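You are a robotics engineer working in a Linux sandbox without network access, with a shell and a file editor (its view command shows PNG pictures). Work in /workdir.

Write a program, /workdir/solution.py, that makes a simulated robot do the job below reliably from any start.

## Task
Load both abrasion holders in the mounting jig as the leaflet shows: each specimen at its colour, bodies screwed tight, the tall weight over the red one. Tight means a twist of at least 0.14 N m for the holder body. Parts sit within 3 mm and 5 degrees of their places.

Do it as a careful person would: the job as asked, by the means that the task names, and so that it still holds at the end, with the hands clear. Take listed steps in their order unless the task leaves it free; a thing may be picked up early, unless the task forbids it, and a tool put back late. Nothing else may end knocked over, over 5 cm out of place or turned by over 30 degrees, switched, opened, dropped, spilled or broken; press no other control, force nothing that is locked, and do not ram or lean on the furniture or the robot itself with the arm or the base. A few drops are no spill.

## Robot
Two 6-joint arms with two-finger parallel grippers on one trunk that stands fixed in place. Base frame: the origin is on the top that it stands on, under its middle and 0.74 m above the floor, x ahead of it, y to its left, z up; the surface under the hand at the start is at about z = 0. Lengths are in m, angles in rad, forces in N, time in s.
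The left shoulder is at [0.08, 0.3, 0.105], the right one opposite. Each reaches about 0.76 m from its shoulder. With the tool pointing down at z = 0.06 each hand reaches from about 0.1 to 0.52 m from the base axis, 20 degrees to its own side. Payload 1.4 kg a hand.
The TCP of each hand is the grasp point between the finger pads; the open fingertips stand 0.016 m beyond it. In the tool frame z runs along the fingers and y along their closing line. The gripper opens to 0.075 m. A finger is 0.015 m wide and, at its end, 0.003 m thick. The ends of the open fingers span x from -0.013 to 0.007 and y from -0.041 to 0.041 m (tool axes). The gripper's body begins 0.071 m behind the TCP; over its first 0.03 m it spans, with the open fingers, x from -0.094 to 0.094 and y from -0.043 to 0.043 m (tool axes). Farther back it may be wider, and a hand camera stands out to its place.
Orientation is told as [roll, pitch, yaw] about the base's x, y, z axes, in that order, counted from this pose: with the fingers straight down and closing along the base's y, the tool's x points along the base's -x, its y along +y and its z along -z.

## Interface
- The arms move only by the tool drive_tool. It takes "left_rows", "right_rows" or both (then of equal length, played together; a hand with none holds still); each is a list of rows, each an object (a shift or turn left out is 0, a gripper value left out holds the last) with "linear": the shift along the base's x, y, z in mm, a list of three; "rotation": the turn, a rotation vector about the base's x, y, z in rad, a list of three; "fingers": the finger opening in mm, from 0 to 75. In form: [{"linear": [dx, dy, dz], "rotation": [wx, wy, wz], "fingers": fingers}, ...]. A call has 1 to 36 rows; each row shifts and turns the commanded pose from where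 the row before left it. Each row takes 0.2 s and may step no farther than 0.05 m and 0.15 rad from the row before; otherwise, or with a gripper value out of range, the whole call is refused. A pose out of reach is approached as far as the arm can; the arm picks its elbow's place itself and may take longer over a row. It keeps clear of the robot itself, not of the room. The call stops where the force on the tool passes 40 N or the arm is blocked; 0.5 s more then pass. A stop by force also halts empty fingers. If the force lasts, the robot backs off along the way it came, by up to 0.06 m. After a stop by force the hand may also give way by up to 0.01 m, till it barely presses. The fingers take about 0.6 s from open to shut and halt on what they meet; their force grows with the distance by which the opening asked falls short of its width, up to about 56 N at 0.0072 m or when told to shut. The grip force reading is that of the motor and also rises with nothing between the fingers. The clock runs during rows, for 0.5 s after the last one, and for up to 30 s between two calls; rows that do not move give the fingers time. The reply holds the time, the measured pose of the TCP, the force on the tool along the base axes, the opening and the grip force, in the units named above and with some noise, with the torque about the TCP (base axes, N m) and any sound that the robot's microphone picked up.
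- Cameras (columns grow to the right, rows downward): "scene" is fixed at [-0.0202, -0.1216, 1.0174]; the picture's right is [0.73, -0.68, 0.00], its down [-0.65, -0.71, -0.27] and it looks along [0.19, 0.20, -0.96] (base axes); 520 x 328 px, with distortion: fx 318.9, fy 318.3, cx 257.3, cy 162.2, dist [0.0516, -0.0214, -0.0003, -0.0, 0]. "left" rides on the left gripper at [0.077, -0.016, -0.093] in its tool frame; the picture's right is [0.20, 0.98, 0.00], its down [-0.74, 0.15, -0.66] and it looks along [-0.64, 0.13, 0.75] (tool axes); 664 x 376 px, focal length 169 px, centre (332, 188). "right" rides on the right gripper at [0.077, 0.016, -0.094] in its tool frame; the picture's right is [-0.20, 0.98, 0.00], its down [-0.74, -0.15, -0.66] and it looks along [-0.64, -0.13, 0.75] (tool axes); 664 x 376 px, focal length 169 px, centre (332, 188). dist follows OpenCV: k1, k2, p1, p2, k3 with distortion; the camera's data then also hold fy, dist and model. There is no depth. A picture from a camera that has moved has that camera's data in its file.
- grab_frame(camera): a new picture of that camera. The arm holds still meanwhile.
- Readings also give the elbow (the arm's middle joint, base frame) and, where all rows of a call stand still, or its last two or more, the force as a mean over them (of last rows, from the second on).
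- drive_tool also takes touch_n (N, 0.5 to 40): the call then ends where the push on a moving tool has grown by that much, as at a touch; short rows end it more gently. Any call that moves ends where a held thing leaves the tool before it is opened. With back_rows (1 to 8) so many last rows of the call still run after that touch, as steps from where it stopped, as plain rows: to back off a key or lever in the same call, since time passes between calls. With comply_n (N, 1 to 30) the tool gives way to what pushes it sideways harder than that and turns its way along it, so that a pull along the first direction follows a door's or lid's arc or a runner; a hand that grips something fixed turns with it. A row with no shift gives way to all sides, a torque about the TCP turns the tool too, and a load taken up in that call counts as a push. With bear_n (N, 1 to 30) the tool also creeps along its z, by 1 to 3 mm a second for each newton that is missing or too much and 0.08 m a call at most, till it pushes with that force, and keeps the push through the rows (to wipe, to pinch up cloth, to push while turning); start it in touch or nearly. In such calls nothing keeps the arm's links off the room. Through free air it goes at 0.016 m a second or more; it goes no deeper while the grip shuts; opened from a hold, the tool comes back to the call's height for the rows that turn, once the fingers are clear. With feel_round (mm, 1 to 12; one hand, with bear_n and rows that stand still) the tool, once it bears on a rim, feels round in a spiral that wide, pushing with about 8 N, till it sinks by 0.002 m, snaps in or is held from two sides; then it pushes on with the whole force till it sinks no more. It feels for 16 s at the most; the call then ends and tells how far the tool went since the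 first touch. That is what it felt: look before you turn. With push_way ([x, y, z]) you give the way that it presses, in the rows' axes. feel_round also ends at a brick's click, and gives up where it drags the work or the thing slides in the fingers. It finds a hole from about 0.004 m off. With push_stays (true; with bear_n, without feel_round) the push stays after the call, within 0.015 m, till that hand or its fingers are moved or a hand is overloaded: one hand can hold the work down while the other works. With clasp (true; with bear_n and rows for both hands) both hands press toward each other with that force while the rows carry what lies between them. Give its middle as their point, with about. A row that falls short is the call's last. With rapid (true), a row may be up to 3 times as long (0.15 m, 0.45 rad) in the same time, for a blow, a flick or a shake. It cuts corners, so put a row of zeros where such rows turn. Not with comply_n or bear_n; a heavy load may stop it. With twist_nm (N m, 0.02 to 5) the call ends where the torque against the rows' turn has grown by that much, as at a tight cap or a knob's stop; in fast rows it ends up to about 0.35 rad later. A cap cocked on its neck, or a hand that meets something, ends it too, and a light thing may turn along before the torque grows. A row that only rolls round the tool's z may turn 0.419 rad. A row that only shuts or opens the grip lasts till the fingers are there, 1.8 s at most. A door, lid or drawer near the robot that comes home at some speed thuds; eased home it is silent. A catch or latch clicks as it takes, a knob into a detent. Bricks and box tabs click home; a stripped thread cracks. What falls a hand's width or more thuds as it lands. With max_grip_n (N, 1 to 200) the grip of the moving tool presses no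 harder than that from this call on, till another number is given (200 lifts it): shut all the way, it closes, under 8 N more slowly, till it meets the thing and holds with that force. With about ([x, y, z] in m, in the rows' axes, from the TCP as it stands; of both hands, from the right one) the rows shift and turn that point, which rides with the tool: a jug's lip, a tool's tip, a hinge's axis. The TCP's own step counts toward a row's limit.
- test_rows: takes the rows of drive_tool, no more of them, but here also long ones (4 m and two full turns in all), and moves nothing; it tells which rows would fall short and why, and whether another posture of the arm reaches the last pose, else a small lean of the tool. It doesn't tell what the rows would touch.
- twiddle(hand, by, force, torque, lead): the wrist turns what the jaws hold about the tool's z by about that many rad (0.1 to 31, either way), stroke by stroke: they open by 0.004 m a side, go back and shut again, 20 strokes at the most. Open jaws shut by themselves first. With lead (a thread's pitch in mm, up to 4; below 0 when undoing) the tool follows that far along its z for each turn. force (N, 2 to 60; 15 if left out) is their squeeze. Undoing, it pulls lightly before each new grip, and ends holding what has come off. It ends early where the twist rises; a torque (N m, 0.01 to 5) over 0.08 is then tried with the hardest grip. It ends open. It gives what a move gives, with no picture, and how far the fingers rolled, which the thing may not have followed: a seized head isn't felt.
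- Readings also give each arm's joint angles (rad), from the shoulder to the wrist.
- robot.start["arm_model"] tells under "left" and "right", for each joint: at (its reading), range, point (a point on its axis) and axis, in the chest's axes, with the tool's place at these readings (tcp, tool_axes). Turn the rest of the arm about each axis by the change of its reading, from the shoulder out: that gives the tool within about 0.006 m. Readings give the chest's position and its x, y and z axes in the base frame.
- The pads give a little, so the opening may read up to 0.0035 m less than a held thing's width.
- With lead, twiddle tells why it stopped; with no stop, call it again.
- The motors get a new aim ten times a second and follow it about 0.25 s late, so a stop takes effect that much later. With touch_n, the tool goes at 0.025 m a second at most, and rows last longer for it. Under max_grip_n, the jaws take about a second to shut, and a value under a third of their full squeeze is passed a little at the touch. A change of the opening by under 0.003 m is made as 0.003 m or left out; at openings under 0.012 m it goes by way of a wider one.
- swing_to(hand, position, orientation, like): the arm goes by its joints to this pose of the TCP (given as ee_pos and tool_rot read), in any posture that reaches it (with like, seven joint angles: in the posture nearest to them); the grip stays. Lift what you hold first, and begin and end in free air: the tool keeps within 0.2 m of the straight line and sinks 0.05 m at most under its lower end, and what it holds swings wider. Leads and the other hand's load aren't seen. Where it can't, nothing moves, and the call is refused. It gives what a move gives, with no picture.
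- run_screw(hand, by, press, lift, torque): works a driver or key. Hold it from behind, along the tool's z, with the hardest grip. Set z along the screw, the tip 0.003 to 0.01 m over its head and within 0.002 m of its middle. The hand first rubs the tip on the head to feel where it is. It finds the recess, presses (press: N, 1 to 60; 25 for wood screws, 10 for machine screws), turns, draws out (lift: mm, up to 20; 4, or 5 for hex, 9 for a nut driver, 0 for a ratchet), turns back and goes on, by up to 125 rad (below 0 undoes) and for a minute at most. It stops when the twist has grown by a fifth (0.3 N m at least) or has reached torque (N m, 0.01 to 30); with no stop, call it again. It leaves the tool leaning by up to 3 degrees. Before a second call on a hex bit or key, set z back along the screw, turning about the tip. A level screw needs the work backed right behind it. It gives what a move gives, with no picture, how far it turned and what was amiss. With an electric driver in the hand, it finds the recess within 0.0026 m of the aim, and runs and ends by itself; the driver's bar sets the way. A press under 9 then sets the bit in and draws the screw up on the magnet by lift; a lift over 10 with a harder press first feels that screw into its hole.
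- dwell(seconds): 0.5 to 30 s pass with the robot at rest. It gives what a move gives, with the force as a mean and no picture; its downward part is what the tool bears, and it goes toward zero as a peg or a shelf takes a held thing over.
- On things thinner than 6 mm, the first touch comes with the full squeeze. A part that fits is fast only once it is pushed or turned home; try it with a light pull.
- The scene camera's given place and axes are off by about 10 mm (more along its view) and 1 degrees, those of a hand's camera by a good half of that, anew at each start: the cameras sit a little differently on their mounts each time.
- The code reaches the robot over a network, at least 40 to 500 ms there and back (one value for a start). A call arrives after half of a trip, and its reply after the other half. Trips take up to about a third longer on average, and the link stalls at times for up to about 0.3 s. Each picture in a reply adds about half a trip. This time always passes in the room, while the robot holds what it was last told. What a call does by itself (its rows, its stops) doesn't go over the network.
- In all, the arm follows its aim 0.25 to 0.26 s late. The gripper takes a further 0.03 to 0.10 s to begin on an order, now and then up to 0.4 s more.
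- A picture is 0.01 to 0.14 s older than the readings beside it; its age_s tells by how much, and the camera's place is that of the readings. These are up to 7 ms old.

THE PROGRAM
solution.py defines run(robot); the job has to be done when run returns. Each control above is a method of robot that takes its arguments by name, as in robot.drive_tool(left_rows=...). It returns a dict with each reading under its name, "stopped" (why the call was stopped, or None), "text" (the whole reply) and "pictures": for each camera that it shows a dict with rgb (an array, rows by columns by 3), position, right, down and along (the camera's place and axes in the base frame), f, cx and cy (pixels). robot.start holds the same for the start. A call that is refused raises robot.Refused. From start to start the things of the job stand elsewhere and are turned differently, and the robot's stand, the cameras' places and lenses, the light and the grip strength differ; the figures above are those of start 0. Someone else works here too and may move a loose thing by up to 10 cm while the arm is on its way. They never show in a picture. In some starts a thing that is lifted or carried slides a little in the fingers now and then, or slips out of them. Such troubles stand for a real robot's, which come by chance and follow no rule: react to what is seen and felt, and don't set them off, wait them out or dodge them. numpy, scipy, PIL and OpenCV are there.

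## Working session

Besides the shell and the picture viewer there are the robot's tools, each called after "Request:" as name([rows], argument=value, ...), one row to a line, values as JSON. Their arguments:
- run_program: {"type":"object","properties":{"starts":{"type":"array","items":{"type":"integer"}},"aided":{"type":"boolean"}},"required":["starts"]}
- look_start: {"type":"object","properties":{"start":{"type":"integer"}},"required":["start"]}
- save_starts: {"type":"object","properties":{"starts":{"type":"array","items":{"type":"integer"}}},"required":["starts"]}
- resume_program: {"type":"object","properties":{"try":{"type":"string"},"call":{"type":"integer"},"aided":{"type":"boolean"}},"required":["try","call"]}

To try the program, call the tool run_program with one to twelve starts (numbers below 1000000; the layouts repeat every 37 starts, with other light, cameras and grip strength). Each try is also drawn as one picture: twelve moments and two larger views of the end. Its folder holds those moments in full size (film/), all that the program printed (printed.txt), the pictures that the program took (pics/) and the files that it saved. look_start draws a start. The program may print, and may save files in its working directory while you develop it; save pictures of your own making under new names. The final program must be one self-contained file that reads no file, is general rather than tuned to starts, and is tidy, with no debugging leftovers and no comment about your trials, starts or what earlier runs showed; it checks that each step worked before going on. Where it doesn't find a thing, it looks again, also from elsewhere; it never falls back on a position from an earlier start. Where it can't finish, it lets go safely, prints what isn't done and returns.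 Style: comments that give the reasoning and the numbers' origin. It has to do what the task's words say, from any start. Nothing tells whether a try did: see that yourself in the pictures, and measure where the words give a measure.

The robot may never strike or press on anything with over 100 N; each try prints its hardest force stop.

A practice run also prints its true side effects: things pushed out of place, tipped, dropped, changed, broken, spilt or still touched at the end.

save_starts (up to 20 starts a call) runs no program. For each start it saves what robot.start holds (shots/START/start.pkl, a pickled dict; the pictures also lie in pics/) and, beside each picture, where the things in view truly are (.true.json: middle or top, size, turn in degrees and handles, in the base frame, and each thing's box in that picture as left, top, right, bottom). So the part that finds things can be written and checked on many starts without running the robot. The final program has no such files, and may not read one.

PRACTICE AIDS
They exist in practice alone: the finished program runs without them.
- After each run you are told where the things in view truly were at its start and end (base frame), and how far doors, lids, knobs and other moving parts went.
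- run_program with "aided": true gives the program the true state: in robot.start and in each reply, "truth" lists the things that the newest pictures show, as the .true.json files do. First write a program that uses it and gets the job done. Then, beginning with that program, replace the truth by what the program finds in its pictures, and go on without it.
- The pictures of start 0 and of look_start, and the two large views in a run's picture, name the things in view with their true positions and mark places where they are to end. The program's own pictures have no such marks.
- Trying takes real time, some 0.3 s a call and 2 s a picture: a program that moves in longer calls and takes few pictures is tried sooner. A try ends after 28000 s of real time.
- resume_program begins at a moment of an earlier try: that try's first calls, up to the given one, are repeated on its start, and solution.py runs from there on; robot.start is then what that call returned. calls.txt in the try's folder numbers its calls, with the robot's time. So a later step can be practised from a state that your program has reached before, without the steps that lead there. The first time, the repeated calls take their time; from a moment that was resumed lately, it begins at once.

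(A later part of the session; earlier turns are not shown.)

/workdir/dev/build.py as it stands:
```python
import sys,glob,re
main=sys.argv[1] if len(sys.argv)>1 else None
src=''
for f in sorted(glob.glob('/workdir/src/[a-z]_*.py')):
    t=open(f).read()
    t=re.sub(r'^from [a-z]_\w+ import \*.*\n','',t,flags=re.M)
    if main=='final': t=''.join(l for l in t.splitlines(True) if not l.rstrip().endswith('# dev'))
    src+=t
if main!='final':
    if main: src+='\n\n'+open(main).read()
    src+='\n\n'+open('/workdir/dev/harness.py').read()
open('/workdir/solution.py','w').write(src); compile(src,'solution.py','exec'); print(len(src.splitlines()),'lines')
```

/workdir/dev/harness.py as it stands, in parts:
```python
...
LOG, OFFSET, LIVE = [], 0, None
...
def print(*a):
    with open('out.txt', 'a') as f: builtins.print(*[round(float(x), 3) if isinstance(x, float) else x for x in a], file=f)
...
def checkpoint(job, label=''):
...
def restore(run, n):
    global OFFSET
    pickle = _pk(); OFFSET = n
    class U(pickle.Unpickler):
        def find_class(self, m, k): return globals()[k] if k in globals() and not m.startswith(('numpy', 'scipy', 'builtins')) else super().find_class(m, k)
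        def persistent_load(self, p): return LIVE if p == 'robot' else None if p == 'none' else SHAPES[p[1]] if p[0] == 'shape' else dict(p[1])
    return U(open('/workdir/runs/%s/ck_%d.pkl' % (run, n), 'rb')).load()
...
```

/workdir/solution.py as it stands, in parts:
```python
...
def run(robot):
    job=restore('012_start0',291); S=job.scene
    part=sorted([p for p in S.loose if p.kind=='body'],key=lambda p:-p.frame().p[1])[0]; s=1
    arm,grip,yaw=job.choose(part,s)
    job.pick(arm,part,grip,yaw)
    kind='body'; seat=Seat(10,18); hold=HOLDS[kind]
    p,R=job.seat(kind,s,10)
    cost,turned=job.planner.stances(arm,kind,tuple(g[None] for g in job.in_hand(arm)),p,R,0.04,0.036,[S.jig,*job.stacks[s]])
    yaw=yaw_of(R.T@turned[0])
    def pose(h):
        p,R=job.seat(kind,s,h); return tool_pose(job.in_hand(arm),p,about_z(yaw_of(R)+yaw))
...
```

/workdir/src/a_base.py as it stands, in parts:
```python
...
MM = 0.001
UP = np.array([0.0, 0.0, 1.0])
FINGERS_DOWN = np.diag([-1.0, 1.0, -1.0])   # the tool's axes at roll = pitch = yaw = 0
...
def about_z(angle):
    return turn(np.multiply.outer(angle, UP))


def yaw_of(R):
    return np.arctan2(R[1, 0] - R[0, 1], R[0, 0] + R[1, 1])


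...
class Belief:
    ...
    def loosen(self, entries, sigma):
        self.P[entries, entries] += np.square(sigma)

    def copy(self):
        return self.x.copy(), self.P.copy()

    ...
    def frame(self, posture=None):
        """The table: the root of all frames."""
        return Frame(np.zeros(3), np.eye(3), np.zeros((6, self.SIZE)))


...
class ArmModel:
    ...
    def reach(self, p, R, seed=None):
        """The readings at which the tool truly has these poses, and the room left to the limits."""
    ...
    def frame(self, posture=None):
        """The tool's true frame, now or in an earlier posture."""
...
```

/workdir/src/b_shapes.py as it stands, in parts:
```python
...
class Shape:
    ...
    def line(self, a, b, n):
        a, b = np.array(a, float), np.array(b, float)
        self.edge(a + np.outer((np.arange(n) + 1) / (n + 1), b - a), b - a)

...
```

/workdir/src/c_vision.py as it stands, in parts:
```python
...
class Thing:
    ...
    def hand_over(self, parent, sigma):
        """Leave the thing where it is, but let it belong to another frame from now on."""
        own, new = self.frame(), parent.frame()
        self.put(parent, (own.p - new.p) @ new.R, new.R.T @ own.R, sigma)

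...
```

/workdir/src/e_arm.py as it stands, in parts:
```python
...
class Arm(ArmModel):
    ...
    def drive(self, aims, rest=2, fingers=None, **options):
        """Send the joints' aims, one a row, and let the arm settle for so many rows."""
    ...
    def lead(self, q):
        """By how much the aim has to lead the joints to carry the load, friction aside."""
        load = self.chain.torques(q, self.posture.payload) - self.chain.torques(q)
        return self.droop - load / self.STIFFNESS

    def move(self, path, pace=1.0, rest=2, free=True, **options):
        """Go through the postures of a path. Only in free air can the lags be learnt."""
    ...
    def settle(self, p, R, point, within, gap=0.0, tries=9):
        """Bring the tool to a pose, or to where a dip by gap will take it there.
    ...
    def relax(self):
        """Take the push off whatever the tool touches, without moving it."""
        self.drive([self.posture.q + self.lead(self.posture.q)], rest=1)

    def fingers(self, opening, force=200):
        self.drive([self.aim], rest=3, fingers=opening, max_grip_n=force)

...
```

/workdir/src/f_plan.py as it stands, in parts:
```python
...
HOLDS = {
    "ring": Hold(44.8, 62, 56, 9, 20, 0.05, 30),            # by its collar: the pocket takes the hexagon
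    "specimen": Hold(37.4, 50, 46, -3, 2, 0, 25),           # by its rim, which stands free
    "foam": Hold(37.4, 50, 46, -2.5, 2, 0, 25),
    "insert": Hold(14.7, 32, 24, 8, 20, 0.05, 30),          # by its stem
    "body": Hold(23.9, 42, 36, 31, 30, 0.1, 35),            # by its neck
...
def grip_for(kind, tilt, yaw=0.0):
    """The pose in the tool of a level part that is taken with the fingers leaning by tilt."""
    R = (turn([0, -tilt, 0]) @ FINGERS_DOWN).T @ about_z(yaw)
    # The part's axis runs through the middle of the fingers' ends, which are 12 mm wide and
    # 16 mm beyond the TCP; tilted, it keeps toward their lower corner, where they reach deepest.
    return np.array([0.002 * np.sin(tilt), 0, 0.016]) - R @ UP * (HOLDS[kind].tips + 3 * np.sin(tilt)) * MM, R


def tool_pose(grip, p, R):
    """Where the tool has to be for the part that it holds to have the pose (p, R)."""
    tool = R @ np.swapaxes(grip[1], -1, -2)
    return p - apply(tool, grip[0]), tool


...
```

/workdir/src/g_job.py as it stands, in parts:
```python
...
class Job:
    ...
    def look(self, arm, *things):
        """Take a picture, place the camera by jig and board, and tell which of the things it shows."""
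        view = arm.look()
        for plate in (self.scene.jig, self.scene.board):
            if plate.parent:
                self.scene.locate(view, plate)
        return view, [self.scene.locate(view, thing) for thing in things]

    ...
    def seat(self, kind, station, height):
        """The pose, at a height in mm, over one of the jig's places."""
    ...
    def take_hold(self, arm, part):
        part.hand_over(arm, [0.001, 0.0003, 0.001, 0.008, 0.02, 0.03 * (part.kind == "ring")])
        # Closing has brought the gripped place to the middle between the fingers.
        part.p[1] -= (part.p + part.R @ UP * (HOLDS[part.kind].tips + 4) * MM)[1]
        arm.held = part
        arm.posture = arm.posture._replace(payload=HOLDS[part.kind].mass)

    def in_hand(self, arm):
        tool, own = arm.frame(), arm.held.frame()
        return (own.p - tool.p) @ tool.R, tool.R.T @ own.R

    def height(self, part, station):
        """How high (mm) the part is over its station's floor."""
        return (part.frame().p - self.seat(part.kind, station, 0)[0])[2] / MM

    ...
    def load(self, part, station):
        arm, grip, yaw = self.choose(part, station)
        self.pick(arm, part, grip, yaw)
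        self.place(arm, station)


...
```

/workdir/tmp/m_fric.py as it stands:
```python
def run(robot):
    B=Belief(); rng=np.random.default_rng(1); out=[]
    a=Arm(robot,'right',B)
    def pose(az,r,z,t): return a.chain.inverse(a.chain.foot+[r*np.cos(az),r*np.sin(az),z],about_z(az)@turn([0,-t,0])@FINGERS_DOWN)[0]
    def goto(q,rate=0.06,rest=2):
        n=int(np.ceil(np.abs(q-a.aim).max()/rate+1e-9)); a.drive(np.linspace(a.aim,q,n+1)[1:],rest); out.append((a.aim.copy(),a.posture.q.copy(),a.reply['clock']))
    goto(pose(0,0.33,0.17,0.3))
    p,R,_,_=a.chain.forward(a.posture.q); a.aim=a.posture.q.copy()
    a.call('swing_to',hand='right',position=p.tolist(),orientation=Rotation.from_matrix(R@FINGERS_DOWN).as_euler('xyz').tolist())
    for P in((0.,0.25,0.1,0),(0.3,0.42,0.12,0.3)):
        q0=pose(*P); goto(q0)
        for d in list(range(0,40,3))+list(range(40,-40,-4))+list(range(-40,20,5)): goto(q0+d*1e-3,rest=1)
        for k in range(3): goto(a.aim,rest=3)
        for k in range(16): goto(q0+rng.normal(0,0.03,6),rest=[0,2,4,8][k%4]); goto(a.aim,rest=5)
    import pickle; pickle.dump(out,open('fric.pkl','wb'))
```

```bash
cd /workdir && cut -c1-420 runs/013_start0/out.txt
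```

```text
  choose body 1 0.055 ('left', array([0.03, 0.03, 0.12]))
      settle left [ 0.7  1.3 -4.7  0.   0.8  1.3]
      settle left [ 0.6 -0.5  2.4 -5.3  1.7  0.4]
      settle left [ 0.2 -0.2 -0.4 -4.1  3.1  2.3]
   gripped body 0.023 28.3
      settle left [ 0.5  0.  -1.1  0.3 -1.1 -4.3]
      settle left [ 0.7 -0.2 -1.1 -0.8 -0.9 -2.9]
      settle left [ 0.4 -0.5 -1.1 -1.7 -0.3  5.4]
      settle left [ 0.6 -0.5 -1.  -1.5  0.   7.3]
      settle left [-0.5  0.6 -1.1  1.9  3.6  9.5]
      settle left [ 0.7 -0.5 -0.7 -1.9 -0.6 10.3]
      settle left [ 0.8 -0.3 -0.1 -2.1  0.4 12.1]
      settle left [-0.2  0.1  0.3  0.7  4.6 25.3]
      settle left [-0.4  0.3  0.2  2.   4.2 24.1]
== ck 316 above
above 19.72 [ 1.22  -1.386] [-0.017  0.015] [0.6, 1.2, 1.2] [0.08, 0.04, 0.06] [0.838 0.255 1.692 1.006 1.573 0.069]
dip 11.684 [ 0.256 -0.29 ] [-0.001 -0.002] [-0.4, 1.6, 2.2] [-0.01, 0.1, 0.02] [0.84  0.28  1.695 1.003 1.573 0.069]
look 11.676 [ 0.075 -0.299] [-0.001 -0.003] [-0.4, 1.6, 2.2] [-0.01, 0.1, 0.02] [0.839 0.28  1.695 1.003 1.572 0.07 ]
      TRUE holder body {'centre': [0.17, -0.076, 0.024], 'yaw': -55.0, 'tilt': 0, 'foot_top_z': [0.0, 0.048]}
      TRUE holder body {'centre': [0.289, 0.055, 0.048], 'yaw': 97.0, 'tilt': 1, 'foot_top_z': [0.023, 0.072]}
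press 11.451 [ 0.094 -0.272] [-0.001 -0.003] [2.3, -1.1, 5.9] [0.08, 0.25, 0.04] [0.84  0.28  1.695 1.002 1.573 0.069]
look 11.48 [ 0.03  -0.337] [-0.001 -0.003] [2.3, -1.1, 5.9] [0.08, 0.25, 0.04] [0.839 0.28  1.696 1.002 1.572 0.069]
      TRUE holder body {'centre': [0.17, -0.076, 0.024], 'yaw': -55.0, 'tilt': 0, 'foot_top_z': [0.0, 0.048]}
      TRUE holder body {'centre': [0.289, 0.055, 0.048], 'yaw': 97.0, 'tilt': 1, 'foot_top_z': [0.023, 0.072]}
== ck 320 on
clock: 545.4
left_ee_pos: [0.2925, 0.0469, 0.0539]
left_tool_rot: [0.136, 0.082, -2.917]
left_wrist_force: [-1.9, 0.9, 0.6]
left_mean force: [-1.98, 0.89, 1.72]
left_ft_torque: [0.03, -0.02, 0.06]
left_gripper_width: 0.0745
left_finger_force: 0.0
left_joint angles: [0.958, 0.105, 0.0, 2.028, 0.852, 1.595, -1.965]
left_elbow: [0.0868, 0.2612, 0.3679]
right_ee_pos: [0.1838, -0.456, 0.2348]
right_tool_rot: [0.0, -0.318, -0.899]
right_wrist_force: [-0.3, -0.5, 0.5]
right_mean force: [0.09, 0.2, 0.2]
right_ft_torque: [-0.02, 0.01, 0.01]
right_gripper_width: 0.0748
right_finger_force: 0.1
right_join
tw -9.928 [15.371 -2.892] [-0.211  0.031] [-1.9, 0.9, 0.6] [0.03, -0.02, 0.06] [ 0.958  0.104  2.03   0.851  1.595 -1.967]
      TRUE holder ring {'centre': [0.289, 0.165, 0.02], 'yaw': 90.0, 'tilt': 0, 'foot_top_z': [0.012, 0.028]}
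      TRUE holder ring {'centre': [0.29, 0.055, 0.02], 'yaw': -150.0, 'tilt': 0, 'foot_top_z': [0.012, 0.028]}
      TRUE holder body {'centre': [0.17, -0.076, 0.024], 'yaw': -55.0, 'tilt': 0, 'foot_top_z': [0.0, 0.048]}
      TRUE holder body {'centre': [0.29, 0.055, 0.047], 'yaw': -4.0, 'tilt': 0, 'foot_top_z': [0.023, 0.071]}
clock: 605.4
left_ee_pos: [0.2941, 0.046, 0.0432]
left_tool_rot: [0.117, 0.096, -2.981]
left_wrist_force: [0.0, -0.8, 2.1]
left_mean force: [0.5, -0.89, 2.74]
left_ft_torque: [0.05, 0.03, 0.18]
left_gripper_width: 0.0751
left_finger_force: 0.1
left_joint angles: [0.956, 0.124, 0.0, 2.054, 0.817, 1.606, -2.033]
left_elbow: [0.0902, 0.257, 0.3671]
right_ee_pos: [0.1838, -0.4559, 0.2348]
right_tool_rot: [0.0, -0.318, -0.899]
right_wrist_force: [0.3, 0.5, -1.0]
right_mean force: [-0.09, 0.07, 0.03]
right_ft_torque: [-0.01, 0.01, 0.01]
right_gripper_width: 0.0748
right_finger_force: 0.0
right_joint
tw -19.606 [17.279 -3.657] [-0.218  0.028] [0.0, -0.8, 2.1] [0.05, 0.03, 0.18] [ 0.957  0.124  2.054  0.817  1.605 -2.032]
      TRUE holder ring {'centre': [0.289, 0.165, 0.02], 'yaw': 90.0, 'tilt': 0, 'foot_top_z': [0.012, 0.028]}
      TRUE holder ring {'centre': [0.29, 0.055, 0.02], 'yaw': -150.0, 'tilt': 0, 'foot_top_z': [0.012, 0.028]}
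      TRUE holder body {'centre': [0.17, -0.076, 0.024], 'yaw': -55.0, 'tilt': 0, 'foot_top_z': [0.0, 0.048]}
      TRUE holder body {'centre': [0.29, 0.055, 0.047], 'yaw': -5.0, 'tilt': 0, 'foot_top_z': [0.023, 0.071]}
clock: 630.8
left_ee_pos: [0.2911, 0.0474, 0.0403]
left_tool_rot: [0.084, 0.084, -2.991]
left_wrist_force: [2.5, -2.9, 1.6]
left_ft_torque: [0.02, 0.12, 0.11]
left_gripper_width: 0.054
left_finger_force: 26.1
left_joint angles: [0.963, 0.143, 0.0, 2.037, 0.85, 1.609, -2.033]
left_elbow: [0.0929, 0.2519, 0.3662]
right_ee_pos: [0.1838, -0.4559, 0.2348]
right_tool_rot: [0.0, -0.318, -0.899]
right_wrist_force: [-0.2, 0.2, -0.1]
right_ft_torque: [-0.03, -0.04, 0.05]
right_gripper_width: 0.0748
right_finger_force: 0.1
right_joint angles: [-0.899, -0.295, 0.0, 1.614, 1.504, 1.571, 0.0]
right_elbow: [
tw -22.701 [13.771 -0.923] [-0.201  0.   ] [2.5, -2.9, 1.6] [0.02, 0.12, 0.11] [ 0.964  0.144  2.037  0.849  1.609 -2.033]
      TRUE holder ring {'centre': [0.289, 0.165, 0.02], 'yaw': 90.0, 'tilt': 0, 'foot_top_z': [0.012, 0.028]}
      TRUE holder ring {'centre': [0.29, 0.055, 0.02], 'yaw': -150.0, 'tilt': 0, 'foot_top_z': [0.012, 0.028]}
      TRUE holder body {'centre': [0.17, -0.076, 0.024], 'yaw': -55.0, 'tilt': 0, 'foot_top_z': [0.0, 0.048]}
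      TRUE holder body {'centre': [0.29, 0.055, 0.047], 'yaw': -5.0, 'tilt': 0, 'foot_top_z': [0.023, 0.071]}
clock: 692.6
left_ee_pos: [0.2916, 0.0484, 0.0389]
left_tool_rot: [0.059, 0.092, -2.997]
left_wrist_force: [-0.6, -0.4, 4.6]
left_mean force: [-0.94, -0.25, 4.25]
left_ft_torque: [0.04, 0.12, 0.11]
left_gripper_width: 0.0537
left_finger_force: 27.8
left_joint angles: [0.97, 0.159, 0.0, 2.025, 0.864, 1.627, -2.033]
left_elbow: [0.0949, 0.2489, 0.3662]
right_ee_pos: [0.1838, -0.4558, 0.2348]
right_tool_rot: [0.0, -0.318, -0.899]
right_wrist_force: [0.4, -0.3, 0.3]
right_mean force: [0.19, 0.07, 0.05]
right_ft_torque: [-0.02, -0.01, 0.0]
right_gripper_width: 0.0748
right_finger_force: 0.1
right_j
tw -23.907 [14.563  1.258] [-0.205 -0.024] [-0.6, -0.4, 4.6] [0.04, 0.12, 0.11] [ 0.97   0.159  2.025  0.864  1.627 -2.033]
      TRUE holder ring {'centre': [0.289, 0.165, 0.02], 'yaw': 90.0, 'tilt': 0, 'foot_top_z': [0.012, 0.028]}
      TRUE holder ring {'centre': [0.29, 0.055, 0.02], 'yaw': -150.0, 'tilt': 0, 'foot_top_z': [0.012, 0.028]}
      TRUE holder body {'centre': [0.17, -0.076, 0.024], 'yaw': -55.0, 'tilt': 0, 'foot_top_z': [0.0, 0.048]}
      TRUE holder body {'centre': [0.29, 0.055, 0.047], 'yaw': -5.0, 'tilt': 0, 'foot_top_z': [0.023, 0.071]}
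```

```bash
cd /workdir && python - <<'EOF'
import pickle
st,log=pickle.load(open('runs/013_start0/log.pkl','rb'))
for n,k,r in log:
    if n=='twiddle':
        t=r['text']; i=t.find('chest axes'); print(r['clock'], t[i+60:][:700].replace('\n',' | ')); print({k:v for k,v in r.items() if not k.startswith(('left','right','chest','text','pict','truth'))})
EOF
```

```text
545.4 0]] | fingers rolled: 2.042 | strokes: 5
{'stopped': None, 'clock': 545.4, 'fingers rolled': 2.042, 'strokes': 5}
605.4 0]] | fingers rolled: 0.052 | strokes: 3
{'stopped': None, 'clock': 605.4, 'fingers rolled': 0.052, 'strokes': 3}
630.8 0]] | fingers rolled: 0.052 | strokes: 3 | stopped: the arm has no room for the strokes
{'stopped': 'the arm has no room for the strokes', 'clock': 630.8, 'fingers rolled': 0.052, 'strokes': 3}
692.6 0]] | fingers rolled: 0.035 | strokes: 3 | stopped: the arm has no room for the strokes
{'stopped': 'the arm has no room for the strokes', 'clock': 692.6, 'fingers rolled': 0.035, 'strokes': 3}
```

```bash
cd /workdir && cat > tmp/m1.py <<'EOF'
VERBOSE=False
def tr(name,near):
    for n,k,r in LOG[::-1]:
        if n=='grab_frame':
            return [(t['yaw'],t['tilt'],t['centre'],t['foot_top_z']) for t in r['truth'] if name in t['name'] and np.linalg.norm(np.subtract(t['centre'],near)[:2])<0.02]
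def run(robot):
    job=restore('013_start0',320); S=job.scene; arm=job.arms[0]; part=arm.held; s=1; n=arm.name
    c=part.frame().p.copy()
    def rep(l):
        job.look(arm,part); r=arm.reply
        print(l,'yaw %.0f'%np.degrees(yaw_of(arm.frame().R@FINGERS_DOWN)),'h %.2f'%job.height(part,s),((part.frame().p-job.seat('body',s,0)[0])[:2]/MM).round(1),'F',r[n+'_wrist_force'],'T',r[n+'_ft_torque'],'lag',((arm.aim-arm.posture.q-arm.lead(arm.posture.q))*1000).round(),tr('body',c),[t[0] for t in tr('ring',c)], r.get('sound',''))
    rep('start')
    grip=job.in_hand(arm); y0=yaw_of(part.frame().R)
    def path(grip,a,b,dz):
        ys=np.linspace(a,b,int(abs(b-a)/0.1)+2)[1:]
        q,room=arm.reach(*tool_pose(grip,c+dz*UP,about_z(ys)),arm.posture.q); assert room.min()>0,room
        return q
    for i in range(5):
        arm.move(path(grip,y0-0.3*i,y0-0.3*i-0.3,-0.003),rest=2,free=False); rep('turn')
    arm.relax(); arm.fingers(0.036); arm.held=None; part.hand_over(S.jig,[5e-4,5e-4,5e-4,.01,.01,0]); arm.posture=arm.posture._replace(payload=0.0); rep('open')
    g=grip_for('body',0); c=part.frame().p.copy()
    y1=yaw_of(arm.frame().R@g[1])
    for k in range(2):
        arm.move(path(g,y1,y1+2.8,0),rest=3); rep('back')
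        arm.settle(*tool_pose(g,c,about_z(y1+2.8)),c+0.035*UP,(0.0012,0.002,0.03,0.2)); arm.fingers(0,30); job.take_hold(arm,part); arm.posture=arm.posture._replace(payload=0.0); rep('shut')
        for i in range(7):
            arm.move(path(g,y1+2.8-0.4*i,y1+2.4-0.4*i,-0.003),rest=2,free=False); rep('turn')
        arm.relax(); arm.fingers(0.036); arm.held=None; part.hand_over(S.jig,[5e-4,5e-4,5e-4,.01,.01,0]); rep('open')
EOF
python dev/build.py tmp/m1.py
```

```text
1511 lines
```

Request:
resume_program(try="013_start0", call=320, aided=true)

```text
start 0: the program ran to its end; ended at 557 s after 57 calls; force stops 0; side effects: none; picture: runs/014_start0/film.png
truly, at the start (base frame, m): blue specimen disc middle [0.353, 0.408, 0.021], turned -91.0 degrees; foam disc middle [0.413, 0.407, 0.022], turned -91.0 degrees; holder insert middle [0.186, -0.195, 0.01], turned 155.0 degrees; holder spindle middle [0.35, 0.286, 0.058], turned -91.0 degrees; low loading weight middle [0.38, -0.102, 0.01], turned -99.0 degrees; holder ring middle [0.145, 0.185, 0.008], turned -128.0 degrees; red specimen disc middle [0.352, 0.348, 0.021], turned -91.0 degrees; foam disc middle [0.412, 0.347, 0.022], turned -91.0 degrees; holder insert middle [0.144, 0.032, 0.01], turned 72.0 degrees; holder spindle middle [0.41, 0.285, 0.058], turned -91.0 degrees; tall loading weight middle [0.294, -0.097, 0.016], turned -47.0 degrees; holder body middle [0.17, -0.076, 0.024], turned -55.0 degrees; holder body middle [0.369, 0.017, 0.024], turned 97.0 degrees; specimen board middle [0.382, 0.347, 0.017], turned -91.0 degrees; leaflet middle [0.579, 0.11, 0.133], turned -90.0 degrees
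truly, at the end (base frame, m): holder ring middle [0.289, 0.165, 0.02], turned 90.0 degrees; holder spindle middle [0.35, 0.286, 0.058], turned -91.0 degrees; low loading weight middle [0.38, -0.102, 0.01], turned -99.0 degrees; holder ring middle [0.29, 0.055, 0.02], turned -152.0 degrees; holder insert middle [0.289, 0.165, 0.031], turned 118.0 degrees; holder spindle middle [0.41, 0.285, 0.058], turned -91.0 degrees; tall loading weight middle [0.294, -0.097, 0.016], turned -47.0 degrees; holder body middle [0.17, -0.076, 0.024], turned -55.0 degrees; holder body middle [0.29, 0.055, 0.046], turned 50.0 degrees; leaflet middle [0.579, 0.11, 0.133], turned -90.0 degrees; specimen board middle [0.382, 0.347, 0.017], turned -91.0 degrees
calls 57 pictures 27 real 167s cpu 3s
```

```bash
cd /workdir && cut -c1-260 runs/014_start0/out.txt
```

```text
start yaw -45 h 11.43 [ 0.1 -0.4] F [2.3, -1.1, 5.9] T [0.08, 0.25, 0.04] lag [  3.  23.  33. -30.  -5.  -8.] [(97.0, 1, [0.289, 0.055, 0.048], [0.023, 0.072])] [-150.0] 
turn yaw -62 h 11.60 [ 0.2 -0.7] F [4.8, -4.3, 1.0] T [0.03, -0.04, 0.07] lag [  7. -14.  23.  -2.  -7. -14.] [(80.0, 1, [0.29, 0.055, 0.048], [0.023, 0.072])] [-151.0] 
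turn yaw -79 h 11.60 [ 0.2 -0.6] F [4.2, -5.5, 0.4] T [0.04, -0.01, 0.09] lag [  8. -19.  26.  -4.  -5. -13.] [(63.0, 0, [0.29, 0.055, 0.048], [0.023, 0.072])] [-151.0] 
turn yaw -96 h 11.56 [ 0.2 -0.6] F [4.3, -3.8, 0.0] T [0.05, -0.04, 0.1] lag [  6. -22.  30.  -6.  -9. -17.] [(46.0, 0, [0.29, 0.055, 0.047], [0.023, 0.072])] [-151.0] 
turn yaw -113 h 11.57 [ 0.2 -0.5] F [4.1, -3.7, 1.2] T [0.06, -0.02, 0.09] lag [  6. -24.  33. -10.  -8. -16.] [(29.0, 0, [0.29, 0.055, 0.047], [0.023, 0.072])] [-152.0] 
turn yaw -131 h 11.29 [ 0.2 -0.5] F [5.0, -3.5, 0.8] T [0.0, 0.03, 0.06] lag [  7. -19.  27.  -5.  -8. -13.] [(11.0, 1, [0.29, 0.055, 0.047], [0.023, 0.072])] [-152.0] 
open yaw -131 h 11.08 [ 0.4 -0.3] F [-2.2, 2.7, -1.6] T [-0.01, -0.04, 0.0] lag [ 1. -5.  1. -5.  1. -1.] [(12.0, 0, [0.29, 0.055, 0.047], [0.023, 0.071])] [-152.0] 
back yaw 29 h 11.20 [ 0.4 -0.2] F [3.9, -3.6, 1.0] T [-0.02, 0.07, -0.07] lag [ -8. -18.  14.  -7.   3.   8.] [(12.0, 0, [0.29, 0.055, 0.047], [0.023, 0.071])] [-152.0] 
      settle left [ 0.4  0.7 -0.1 -3.3  5.   9.3]
shut yaw 29 h 11.72 [ 0.5 -0.4] F [3.2, -3.5, 0.8] T [0.01, 0.02, -0.04] lag [ -7. -18.  14.  -8.   3.   5.] [(12.0, 0, [0.29, 0.055, 0.047], [0.023, 0.071])] [-152.0] 
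turn yaw 8 h 11.71 [ 0.5 -0.3] F [-4.6, 6.0, 0.0] T [-0.03, -0.02, 0.1] lag [  3.  22.  -9.  -2.  -1. -19.] [(-10.0, 1, [0.29, 0.055, 0.047], [0.023, 0.072])] [-152.0] 
turn yaw -16 h 11.59 [ 0.4 -0.4] F [-5.5, 5.6, -0.5] T [0.07, -0.03, 0.08] lag [  5.  21.  -6.  -4.   5. -15.] [(-33.0, 0, [0.29, 0.055, 0.047], [0.023, 0.071])] [-152.0] 
turn yaw -39 h 11.40 [ 0.5 -0.4] F [-5.1, 6.7, -0.3] T [-0.02, -0.11, 0.12] lag [  6.  22.  -6.  -4.  -6. -15.] [(-56.0, 0, [0.29, 0.055, 0.047], [0.023, 0.071])] [-152.0] 
turn yaw -61 h 11.36 [ 0.6 -0.5] F [6.1, -4.5, 1.7] T [-0.02, -0.04, 0.09] lag [  9. -20.  29. -24.  -8. -15.] [(-79.0, 1, [0.29, 0.055, 0.047], [0.023, 0.071])] [-152.0] 
turn yaw -84 h 11.10 [ 0.5 -0.4] F [4.0, -3.9, 1.1] T [-0.04, -0.04, 0.11] lag [  8. -15.  18. -14.   4. -19.] [(-102.0, 0, [0.29, 0.055, 0.047], [0.023, 0.071])] [-152.0] 
turn yaw -107 h 11.17 [ 0.5 -0.4] F [4.3, -4.5, 2.2] T [-0.09, -0.06, 0.12] lag [  8. -18.  25. -19.  -6. -16.] [(-125.0, 0, [0.29, 0.055, 0.047], [0.023, 0.071])] [-152.0] 
turn yaw -130 h 11.01 [ 0.5 -0.6] F [4.2, -4.1, 1.7] T [-0.09, 0.05, 0.06] lag [  6. -22.  29. -21.   3. -22.] [(-148.0, 0, [0.29, 0.055, 0.047], [0.022, 0.071])] [-152.0] 
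open yaw -130 h 10.73 [ 0.3 -0.1] F [-0.5, 1.7, -0.7] T [-0.03, -0.01, -0.02] lag [ 1. -1.  3. -8.  1. -0.] [(-148.0, 0, [0.29, 0.055, 0.047], [0.023, 0.071])] [-152.0] 
back yaw 29 h 10.62 [ 0.3 -0.2] F [4.2, -4.2, 1.2] T [0.05, 0.01, -0.07] lag [ -7. -18.  14.  -7.  -8.   6.] [(-148.0, 0, [0.29, 0.055, 0.047], [0.023, 0.071])] [-152.0] 
      settle left [ 1.1  0.6 -0.9 -2.6  3.1  5.2]
      settle left [-0.4 -0.7 -0.8 -8.3  7.1 -5.1]
shut yaw 31 h 11.27 [ 0.5 -0.1] F [2.0, -3.4, 0.0] T [0.01, -0.02, -0.03] lag [ -5. -17.  15.  -8.   6.   1.] [(-148.0, 0, [0.29, 0.055, 0.047], [0.023, 0.071])] [-152.0] 
turn yaw 8 h 10.88 [ 0.2 -0.4] F [-5.1, 4.5, 0.3] T [0.11, 0.05, 0.08] lag [  4.  27. -13.   3.  -2. -18.] [(-171.0, 0, [0.29, 0.055, 0.047], [0.022, 0.071])] [-152.0] 
turn yaw -16 h 10.74 [ 0.3 -0.4] F [-5.3, 4.9, 0.4] T [0.02, -0.04, 0.09] lag [  8.  22.  -7.  -1.   7. -17.] [(165.0, 0, [0.29, 0.055, 0.046], [0.022, 0.07])] [-152.0] 
turn yaw -38 h 10.59 [ 0.5 -0.4] F [-3.5, 4.6, 0.9] T [0.02, -0.03, 0.11] lag [  8.  26. -11.   4.   7. -19.] [(142.0, 0, [0.29, 0.055, 0.046], [0.022, 0.07])] [-152.0] 
turn yaw -61 h 10.50 [ 0.5 -0.5] F [4.4, -5.0, 3.0] T [-0.07, -0.01, 0.09] lag [  8. -12.  21. -13.   8. -18.] [(119.0, 0, [0.29, 0.055, 0.046], [0.022, 0.07])] [-152.0] 
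turn yaw -84 h 10.47 [ 0.5 -0.4] F [3.0, -3.1, 2.1] T [-0.01, -0.01, 0.08] lag [  7. -16.  24. -16.   9. -17.] [(96.0, 0, [0.29, 0.055, 0.046], [0.022, 0.07])] [-152.0] 
turn yaw -107 h 10.38 [ 0.4 -0.4] F [3.7, -3.9, 1.9] T [-0.04, -0.03, 0.12] lag [  7. -19.  26. -19.  10. -18.] [(73.0, 0, [0.29, 0.055, 0.046], [0.022, 0.07])] [-152.0] 
turn yaw -130 h 10.29 [ 0.5 -0.5] F [3.6, -4.1, 2.2] T [0.02, 0.07, 0.07] lag [  6. -17.  26. -19.   9. -15.] [(50.0, 0, [0.29, 0.055, 0.046], [0.022, 0.07])] [-152.0] 
open yaw -130 h 9.66 [ 0.2 -0.2] F [-2.2, 3.5, -2.2] T [-0.06, -0.03, 0.02] lag [ 4. -0. -2. -3.  2.  1.] [(50.0, 0, [0.29, 0.055, 0.046], [0.022, 0.07])] [-152.0] 
```

```bash
cd /workdir && python - <<'EOF'
t=open('tmp/m1.py').read()
i=t.index("    for i in range(5):")
t=t[:i]+'''    def quick(l):
        r=arm.reply; print(l,'yaw %.0f'%np.degrees(yaw_of(arm.frame().R@FINGERS_DOWN)),'F',r[n+'_wrist_force'],'T',r[n+'_ft_torque'],'lag',((arm.aim-arm.posture.q-arm.lead(arm.posture.q))*1000).round(),r[n+'_finger_force'],{k:v for k,v in r.items() if not k.startswith(('left','right','chest','text','pict','truth','stopped','clock'))})
    arm.move(path(grip,y0,y0-1.5,-0.003),rest=2,free=False); rep('turn')
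    arm.relax(); arm.fingers(0.036); arm.held=None; part.hand_over(S.jig,[5e-4,5e-4,5e-4,.01,.01,0]); arm.posture=arm.posture._replace(payload=0.0)
    g=grip_for('body',0); c=part.frame().p.copy()
    y1=yaw_of(arm.frame().R@g[1])
    for k,force in enumerate([12,12,12,12,12,12,12,12]):
        checkpoint(job,k)
        arm.move(path(g,y1,y1+3.0,0),rest=3); job.look(arm,part); c=part.frame().p.copy()
        arm.fingers(0,force)
        for i in range(3):
            arm.move(path(g,y1+3-i,y1+2-i,-0.003),rest=2,free=False); quick('turn')
        arm.relax(); arm.fingers(0.036); S.belief.loosen(part.entries,[0,0,0.001,0,0,0]); rep('open')
    checkpoint(job,'end')
'''
open('tmp/m1.py','w').write(t)
EOF
python dev/build.py tmp/m1.py
```

```text
1514 lines
```

Request:
resume_program(try="013_start0", call=320, aided=true)

```text
start 0: the program ran to its end; ended at 628 s after 56 calls; force stops 0; side effects: ab body is still touched; picture: runs/015_start0/film.png
truly, at the start (base frame, m): blue specimen disc middle [0.353, 0.408, 0.021], turned -91.0 degrees; foam disc middle [0.413, 0.407, 0.022], turned -91.0 degrees; holder insert middle [0.186, -0.195, 0.01], turned 155.0 degrees; holder spindle middle [0.35, 0.286, 0.058], turned -91.0 degrees; low loading weight middle [0.38, -0.102, 0.01], turned -99.0 degrees; holder ring middle [0.145, 0.185, 0.008], turned -128.0 degrees; red specimen disc middle [0.352, 0.348, 0.021], turned -91.0 degrees; foam disc middle [0.412, 0.347, 0.022], turned -91.0 degrees; holder insert middle [0.144, 0.032, 0.01], turned 72.0 degrees; holder spindle middle [0.41, 0.285, 0.058], turned -91.0 degrees; tall loading weight middle [0.294, -0.097, 0.016], turned -47.0 degrees; holder body middle [0.17, -0.076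, 0.024], turned -55.0 degrees; holder body middle [0.369, 0.017, 0.024], turned 97.0 degrees; specimen board middle [0.382, 0.347, 0.017], turned -91.0 degrees; leaflet middle [0.579, 0.11, 0.133], turned -90.0 degrees
truly, at the end (base frame, m): holder ring middle [0.289, 0.165, 0.02], turned 90.0 degrees; holder spindle middle [0.35, 0.286, 0.058], turned -91.0 degrees; low loading weight middle [0.38, -0.102, 0.01], turned -99.0 degrees; holder ring middle [0.29, 0.056, 0.021], turned -150.0 degrees; holder insert middle [0.289, 0.165, 0.031], turned 118.0 degrees; holder spindle middle [0.41, 0.285, 0.058], turned -91.0 degrees; tall loading weight middle [0.294, -0.097, 0.016], turned -47.0 degrees; holder body middle [0.17, -0.076, 0.024], turned -55.0 degrees; holder body middle [0.29, 0.057, 0.046], turned 103.0 degrees; leaflet middle [0.579, 0.11, 0.133], turned -90.0 degrees; specimen board middle [0.382, 0.347, 0.017], turned -91.0 degrees
s stopped: {reply['stopped'] or reply[short[0]]}")
<run_path>.Trouble: the left arm was stopped: stopped in row 7 (left hand): the held thing left the tool; the commanded pose is now the measured one

calls 56 pictures 13 real 264s cpu 2s
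```

```bash
cd /workdir && cut -c1-220 runs/015_start0/out.txt
```

```text
start yaw -45 h 11.28 [-0.  -0.3] F [2.3, -1.1, 5.9] T [0.08, 0.25, 0.04] lag [  3.  24.  31. -28.  -5.  -8.] [(97.0, 1, [0.289, 0.055, 0.048], [0.023, 0.072])] [-150.0] 
turn yaw -131 h 11.29 [ 0.1 -0.6] F [5.6, -4.1, 2.6] T [0.0, 0.04, 0.08] lag [  4. -17.  27.  -4. -13. -18.] [(12.0, 1, [0.29, 0.055, 0.047], [0.023, 0.072])] [-152.0] 
== ck 325 0
turn yaw -15 F [-4.5, 4.0, 0.4] T [0.05, -0.05, 0.11] lag [  7.  24. -12.  -4.   3. -14.] 13.9 {}
turn yaw -73 F [3.1, -3.6, 2.1] T [-0.06, -0.03, 0.08] lag [  8. -13.  20. -19.   1. -20.] 13.8 {}
turn yaw -130 F [5.6, -3.9, 2.2] T [0.03, 0.02, 0.1] lag [  9. -15.  23. -15. -13. -17.] 13.7 {}
open yaw -130 h 10.41 [ 0.4 -0.3] F [0.2, 0.0, -0.4] T [-0.01, -0.01, 0.03] lag [ 4. -4.  5. -6. -1.  1.] [(-160.0, 0, [0.29, 0.055, 0.046], [0.022, 0.07])] [-152.0] 
== ck 334 1
turn yaw -15 F [-5.3, 4.8, 0.3] T [0.06, -0.06, 0.08] lag [  9.  17.  -0. -10.   1. -11.] 15.9 {}
turn yaw -73 F [4.3, -6.8, 3.3] T [0.06, -0.07, 0.1] lag [  7. -17.  27. -20.   4. -18.] 16.2 {}
turn yaw -130 F [2.4, -4.9, 3.0] T [0.02, -0.07, 0.1] lag [  7. -17.  27. -18.  -7. -17.] 15.9 {}
open yaw -130 h 9.67 [ 0.4 -0.3] F [-0.3, 1.1, -0.8] T [0.01, -0.01, 0.01] lag [ 6. -3.  3. -5.  1.  2.] [(29.0, 0, [0.29, 0.055, 0.046], [0.022, 0.07])] [-152.0] 
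== ck 343 2
turn yaw -15 F [-5.1, 4.7, 0.2] T [0.05, -0.02, 0.09] lag [  8.  17.  -4.  -7.   1. -21.] 11.0 {}
turn yaw -73 F [2.8, -4.6, 1.9] T [-0.09, -0.06, 0.12] lag [  6. -16.  23. -14.   3. -18.] 11.0 {}
turn yaw -130 F [4.2, -5.0, 2.4] T [0.04, -0.08, 0.07] lag [  7. -16.  22. -14.  -6. -14.] 9.4 {}
open yaw -131 h 9.06 [ 0.5 -0.2] F [-0.9, 0.3, -1.1] T [-0.03, -0.01, 0.06] lag [ 6. -2.  2. -5.  2.  3.] [(-138.0, 0, [0.29, 0.055, 0.045], [0.021, 0.069])] [-152.0] 
== ck 352 3
turn yaw -15 F [-5.6, 5.4, -0.6] T [0.03, -0.1, 0.09] lag [  7.  15.   1.  -9.  -0. -16.] 8.3 {}
turn yaw -72 F [4.6, -5.4, 3.0] T [0.06, -0.03, 0.22] lag [  8. -15.  27. -15.   7. -29.] 10.2 {}
turn yaw -130 F [2.6, -3.0, 0.7] T [-0.04, -0.07, 0.16] lag [  8. -20.  25. -19.  -5. -23.] 13.0 {}
open yaw -130 h 8.47 [ 0.5 -0.2] F [-2.7, 3.6, -2.5] T [-0.02, -0.03, 0.0] lag [ 4. -3.  4. -8.  1. -0.] [(109.0, 0, [0.29, 0.055, 0.045], [0.021, 0.069])] [-152.0] 
== ck 361 4
turn yaw -14 F [-4.4, 5.3, -0.3] T [0.05, -0.06, 0.23] lag [  7.  16.  -4.  -3.  -5. -29.] 13.4 {}
turn yaw -73 F [4.4, -5.2, 0.5] T [-0.01, -0.04, 0.1] lag [  5. -20.  30. -10.   9. -17.] 11.4 {}
turn yaw -129 F [3.6, -3.5, 1.3] T [0.0, -0.04, 0.2] lag [ 12. -17.  20. -14. -12. -27.] 15.1 {}
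open yaw -129 h 8.38 [ 0.5 -0.2] F [-2.1, 2.8, -1.8] T [0.02, 0.01, -0.02] lag [  4.  -5.   5. -15.   0.   1.] [(101.0, 0, [0.29, 0.055, 0.045], [0.021, 0.069])] [-152.0] 
== ck 370 5
turn yaw -14 F [-5.7, 5.1, -0.6] T [0.06, -0.05, 0.24] lag [  8.  16.  -7.  -5.  -0. -35.] 14.0 {}
turn yaw -73 F [3.9, -6.3, 2.2] T [0.01, -0.09, 0.13] lag [  3. -18.  31.   7.  14. -27.] 7.8 {}
Traceback (most recent call last):
  File "solution.py", line 1510, in run
    _run(LIVE)
    ~~~~^^^^^^
  File "solution.py", line 1449, in run
    arm.move(path(g,y1+3-i,y1+2-i,-0.003),rest=2,free=False); quick('turn')
    ~~~~~~~~^^^^^^^^^^^^^^^^^^^^^^^^^^^^^^^^^^^^^^^^^^^^^^^^
  File "solution.py", line 985, in move
    self.drive(aims, rest, **options)
    ~~~~~~~~~~^^^^^^^^^^^^^^^^^^^^^^^
  File "solution.py", line 957, in drive
    raise Trouble(f"the {self.name} arm was stopped: {reply['stopped'] or reply[short[0]]}")
<run_path>.Trouble: the left arm was stopped: stopped in row 7 (left hand): the held thing left the tool; the commanded pose is now the measured one
```

```bash
cd /workdir && python - <<'EOF'
t=open('tmp/m1.py').read()
t=t.replace("restore('013_start0',320)","restore('015_start0',361)").replace("part=arm.held;","part=sorted([p for p in S.loose if p.kind=='body'],key=lambda p:-p.frame().p[1])[0];")
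t=t.replace("    grip=job.in_hand(arm); y0=yaw_of(part.frame().R)\n","")
i=t.index("    arm.move(path(grip,y0,y0-1.5")
t=t[:i]+'''    g=grip_for('body',0); c=part.frame().p.copy()
    y1=yaw_of(arm.frame().R@g[1])
    arm.move(path(g,y1,y1+2.0,0),rest=3); job.look(arm,part); c=part.frame().p.copy()
    y=y1+2.0
    arm.settle(*tool_pose(g,c,about_z(y)),c+0.035*UP,(0.0008,0.002,0.03,0.2))
    y=yaw_of(arm.frame().R@g[1])
    arm.fingers(0,200)
    for i in range(14):
        arm.drive([arm.aim+(path(g,y-0.04*i,y-0.04*i-0.04,0)[-1]-path(g,y-0.04*i,y-0.04*i,0)[-1])],rest=3); quick('turn')
        if i%2: rep('   ')
    arm.relax(); arm.fingers(0.036); rep('open')
'''
open('tmp/m1.py','w').write(t)
EOF
python dev/build.py tmp/m1.py
```

```text
1512 lines
```

Request:
resume_program(try="015_start0", call=361, aided=true)

```text
start 0: the program ran to its end; ended at 621 s after 29 calls; force stops 0; side effects: none; picture: runs/016_start0/film.png
truly, at the start (base frame, m): blue specimen disc middle [0.353, 0.408, 0.021], turned -91.0 degrees; foam disc middle [0.413, 0.407, 0.022], turned -91.0 degrees; holder insert middle [0.186, -0.195, 0.01], turned 155.0 degrees; holder spindle middle [0.35, 0.286, 0.058], turned -91.0 degrees; low loading weight middle [0.38, -0.102, 0.01], turned -99.0 degrees; holder ring middle [0.145, 0.185, 0.008], turned -128.0 degrees; red specimen disc middle [0.352, 0.348, 0.021], turned -91.0 degrees; foam disc middle [0.412, 0.347, 0.022], turned -91.0 degrees; holder insert middle [0.144, 0.032, 0.01], turned 72.0 degrees; holder spindle middle [0.41, 0.285, 0.058], turned -91.0 degrees; tall loading weight middle [0.294, -0.097, 0.016], turned -47.0 degrees; holder body middle [0.17, -0.076, 0.024], turned -55.0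 degrees; holder body middle [0.369, 0.017, 0.024], turned 97.0 degrees; specimen board middle [0.382, 0.347, 0.017], turned -91.0 degrees; leaflet middle [0.579, 0.11, 0.133], turned -90.0 degrees
truly, at the end (base frame, m): holder ring middle [0.289, 0.165, 0.02], turned 90.0 degrees; low loading weight middle [0.38, -0.102, 0.01], turned -99.0 degrees; holder ring middle [0.29, 0.055, 0.02], turned -152.0 degrees; holder insert middle [0.289, 0.165, 0.031], turned 118.0 degrees; holder spindle middle [0.41, 0.285, 0.058], turned -91.0 degrees; tall loading weight middle [0.294, -0.097, 0.016], turned -47.0 degrees; holder body middle [0.17, -0.076, 0.024], turned -55.0 degrees; holder body middle [0.29, 0.055, 0.045], turned 95.0 degrees; leaflet middle [0.579, 0.11, 0.133], turned -90.0 degrees; specimen board middle [0.382, 0.347, 0.017], turned -91.0 degrees
calls 29 pictures 10 real 78s cpu 2s
```

```bash
cd /workdir && cut -c1-220 runs/016_start0/out.txt
```

```text
start yaw -130 h 8.41 [ 0.5 -0.2] F [-2.7, 3.6, -2.5] T [-0.02, -0.03, 0.0] lag [ 4. -5.  5. -9.  1.  0.] [(109.0, 0, [0.29, 0.055, 0.045], [0.021, 0.069])] [-152.0] 
      settle left [-1.2 -1.4  1.  -6.   0.2  6.3]
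      settle left [-0.3 -0.4  0.8 -1.2 -4.1  2.3]
turn yaw -16 F [2.2, -3.2, -0.1] T [0.13, 0.0, 0.12] lag [ -1. -17.  11.  -6.  -7. -23.] 56.0 {}
turn yaw -17 F [0.8, -2.2, 0.9] T [0.16, -0.1, 0.28] lag [  3. -15.   8.  -5.  -3. -32.] 56.4 {}
    yaw -17 h 8.65 [ 0.5 -0.3] F [0.8, -2.2, 0.9] T [0.16, -0.1, 0.28] lag [  3. -14.   7.  -3.  -2. -32.] [(107.0, 1, [0.29, 0.055, 0.045], [0.02, 0.069])] [-152.0] 
turn yaw -19 F [0.2, -1.5, 0.5] T [0.16, -0.05, 0.29] lag [  3. -12.   4.  -2.   1. -38.] 56.2 {}
turn yaw -21 F [0.0, -1.6, -0.2] T [0.19, -0.02, 0.29] lag [  7.  -9.   1.   1.   6. -37.] 55.6 {}
    yaw -21 h 8.75 [ 0.5 -0.3] F [0.0, -1.6, -0.2] T [0.19, -0.02, 0.29] lag [  8.  -8.  -0.   2.   8. -37.] [(103.0, 1, [0.29, 0.056, 0.045], [0.02, 0.07])] [-152.0] 
turn yaw -23 F [-2.0, 1.9, -0.3] T [0.04, -0.04, 0.32] lag [  8.  -9.   0.   1.   8. -40.] 55.9 {}
turn yaw -25 F [-3.8, 3.9, 0.6] T [-0.02, -0.03, 0.34] lag [  8.  -7.  -2.   3.   7. -39.] 55.8 {}
    yaw -25 h 8.81 [ 0.5 -0.2] F [-3.8, 3.9, 0.6] T [-0.02, -0.03, 0.34] lag [  8.  -6.  -4.   5.   8. -39.] [(99.0, 1, [0.29, 0.056, 0.045], [0.02, 0.07])] [-152.0] 
turn yaw -28 F [-1.1, 1.2, 0.4] T [0.03, 0.0, 0.33] lag [  8.  -6.  -3.   5.   7. -39.] 55.3 {}
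turn yaw -29 F [-2.2, 0.4, 0.2] T [-0.04, 0.01, 0.38] lag [  9.  -4.  -6.   7.   8. -45.] 55.8 {}
    yaw -29 h 8.83 [ 0.5 -0.2] F [-2.2, 0.4, 0.2] T [-0.04, 0.01, 0.38] lag [  9.  -1.  -9.   9.   8. -47.] [(95.0, 2, [0.29, 0.056, 0.045], [0.02, 0.07])] [-152.0] 
turn yaw -31 F [-2.6, 2.6, 1.2] T [0.04, 0.0, 0.42] lag [  9.  -1.  -9.   9.   6. -51.] 55.7 {}
turn yaw -34 F [-4.0, 3.4, -0.2] T [0.01, 0.0, 0.34] lag [  9.  -1.  -9.   8.   8. -43.] 55.5 {}
    yaw -34 h 8.86 [ 0.5 -0.2] F [-4.0, 3.4, -0.2] T [0.01, 0.0, 0.34] lag [  9.  -0. -11.  10.   8. -44.] [(95.0, 2, [0.29, 0.056, 0.045], [0.02, 0.07])] [-152.0] 
turn yaw -37 F [-1.8, 1.6, 0.1] T [0.05, 0.01, 0.26] lag [  8.   0. -10.  10.   8. -37.] 56.0 {}
turn yaw -39 F [0.2, 1.6, 0.3] T [0.05, 0.01, 0.23] lag [  7.   0. -10.  11.   7. -33.] 56.7 {}
    yaw -39 h 8.86 [ 0.5 -0.2] F [0.2, 1.6, 0.3] T [0.05, 0.01, 0.23] lag [  8.   1. -11.  12.   9. -32.] [(95.0, 2, [0.29, 0.056, 0.045], [0.02, 0.07])] [-152.0] 
turn yaw -42 F [-2.6, 3.1, 0.4] T [0.01, 0.03, 0.16] lag [  6.  -1.  -8.  11.   8. -21.] 56.0 {}
turn yaw -45 F [-2.1, 2.1, 0.2] T [-0.01, 0.0, 0.07] lag [  6.  -0.  -8.  11.   8. -15.] 55.9 {}
    yaw -45 h 8.86 [ 0.5 -0.2] F [-2.1, 2.1, 0.2] T [-0.01, 0.0, 0.07] lag [  6.  -1.  -8.  12.   9. -16.] [(95.0, 2, [0.29, 0.056, 0.045], [0.02, 0.07])] [-152.0] 
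open yaw -45 h 8.83 [ 0.5 -0.2] F [-0.5, 1.0, -1.7] T [-0.02, -0.02, -0.02] lag [ 1.  0.  0.  2.  1. -0.] [(95.0, 0, [0.29, 0.055, 0.045], [0.021, 0.069])] [-152.0] 
```

```bash
cd /workdir && python - <<'EOF'
t=open('tmp/m1.py').read()
t=t.replace("    g=grip_for('body',0); c=","    arm.fingers(0.07); HOLDS['body']=HOLDS['body']._replace(tips=4); g=grip_for('body',0); c=")
t=t.replace("    arm.move(path(g,y1,y1+2.0,0),rest=3)","    arm.move(arm.line(*tool_pose(g,c,about_z(y1))),pace=0.4); arm.move(path(g,y1,y1+2.0,0),rest=3)")
t=t.replace("range(14)","range(16)").replace("0.04*i-0.04","0.1*i-0.1").replace("0.04*i","0.1*i").replace("arm.fingers(0.036); rep('open')","arm.fingers(0.07); rep('open')").replace("if i%2: rep","if i%2 or i<1: rep")
t=t.replace("quick('turn')\n","quick('turn')\n        if arm.reply[n+'_ft_torque'][2]>0.95: rep('   '); break\n")
open('tmp/m1.py','w').write(t)
EOF
python dev/build.py tmp/m1.py
```

```text
1513 lines
```

Request:
resume_program(try="015_start0", call=361, aided=true)

```text
start 0: the program ran to its end; ended at 608 s after 17 calls; force stops 0; side effects: none; picture: runs/017_start0/film.png
truly, at the start (base frame, m): blue specimen disc middle [0.353, 0.408, 0.021], turned -91.0 degrees; foam disc middle [0.413, 0.407, 0.022], turned -91.0 degrees; holder insert middle [0.186, -0.195, 0.01], turned 155.0 degrees; holder spindle middle [0.35, 0.286, 0.058], turned -91.0 degrees; low loading weight middle [0.38, -0.102, 0.01], turned -99.0 degrees; holder ring middle [0.145, 0.185, 0.008], turned -128.0 degrees; red specimen disc middle [0.352, 0.348, 0.021], turned -91.0 degrees; foam disc middle [0.412, 0.347, 0.022], turned -91.0 degrees; holder insert middle [0.144, 0.032, 0.01], turned 72.0 degrees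; holder spindle middle [0.41, 0.285, 0.058], turned -91.0 degrees; tall loading weight middle [0.294, -0.097, 0.016], turned -47.0 degrees; holder body middle [0.17, -0.076, 0.024], turned -55.0 degrees; holder body middle [0.369, 0.017, 0.024], turned 97.0 degrees; specimen board middle [0.382, 0.347, 0.017], turned -91.0 degrees; leaflet middle [0.579, 0.11, 0.133], turned -90.0 degrees
truly, at the end (base frame, m): holder ring middle [0.289, 0.165, 0.02], turned 90.0 degrees; low loading weight middle [0.38, -0.102, 0.01], turned -99.0 degrees; holder ring middle [0.29, 0.055, 0.02], turned -152.0 degrees; holder insert middle [0.289, 0.165, 0.031], turned 118.0 degrees; holder spindle middle [0.41, 0.285, 0.058], turned -91.0 degrees; tall loading weight middle [0.294, -0.097, 0.016], turned -47.0 degrees; holder body middle [0.17, -0.076, 0.024], turned -55.0 degrees; holder body middle [0.29, 0.055, 0.045], turned 95.0 degrees; leaflet middle [0.579, 0.11, 0.133], turned -90.0 degrees; specimen board middle [0.382, 0.347, 0.017], turned -91.0 degrees
calls 17 pictures 6 real 41s cpu 1s
```

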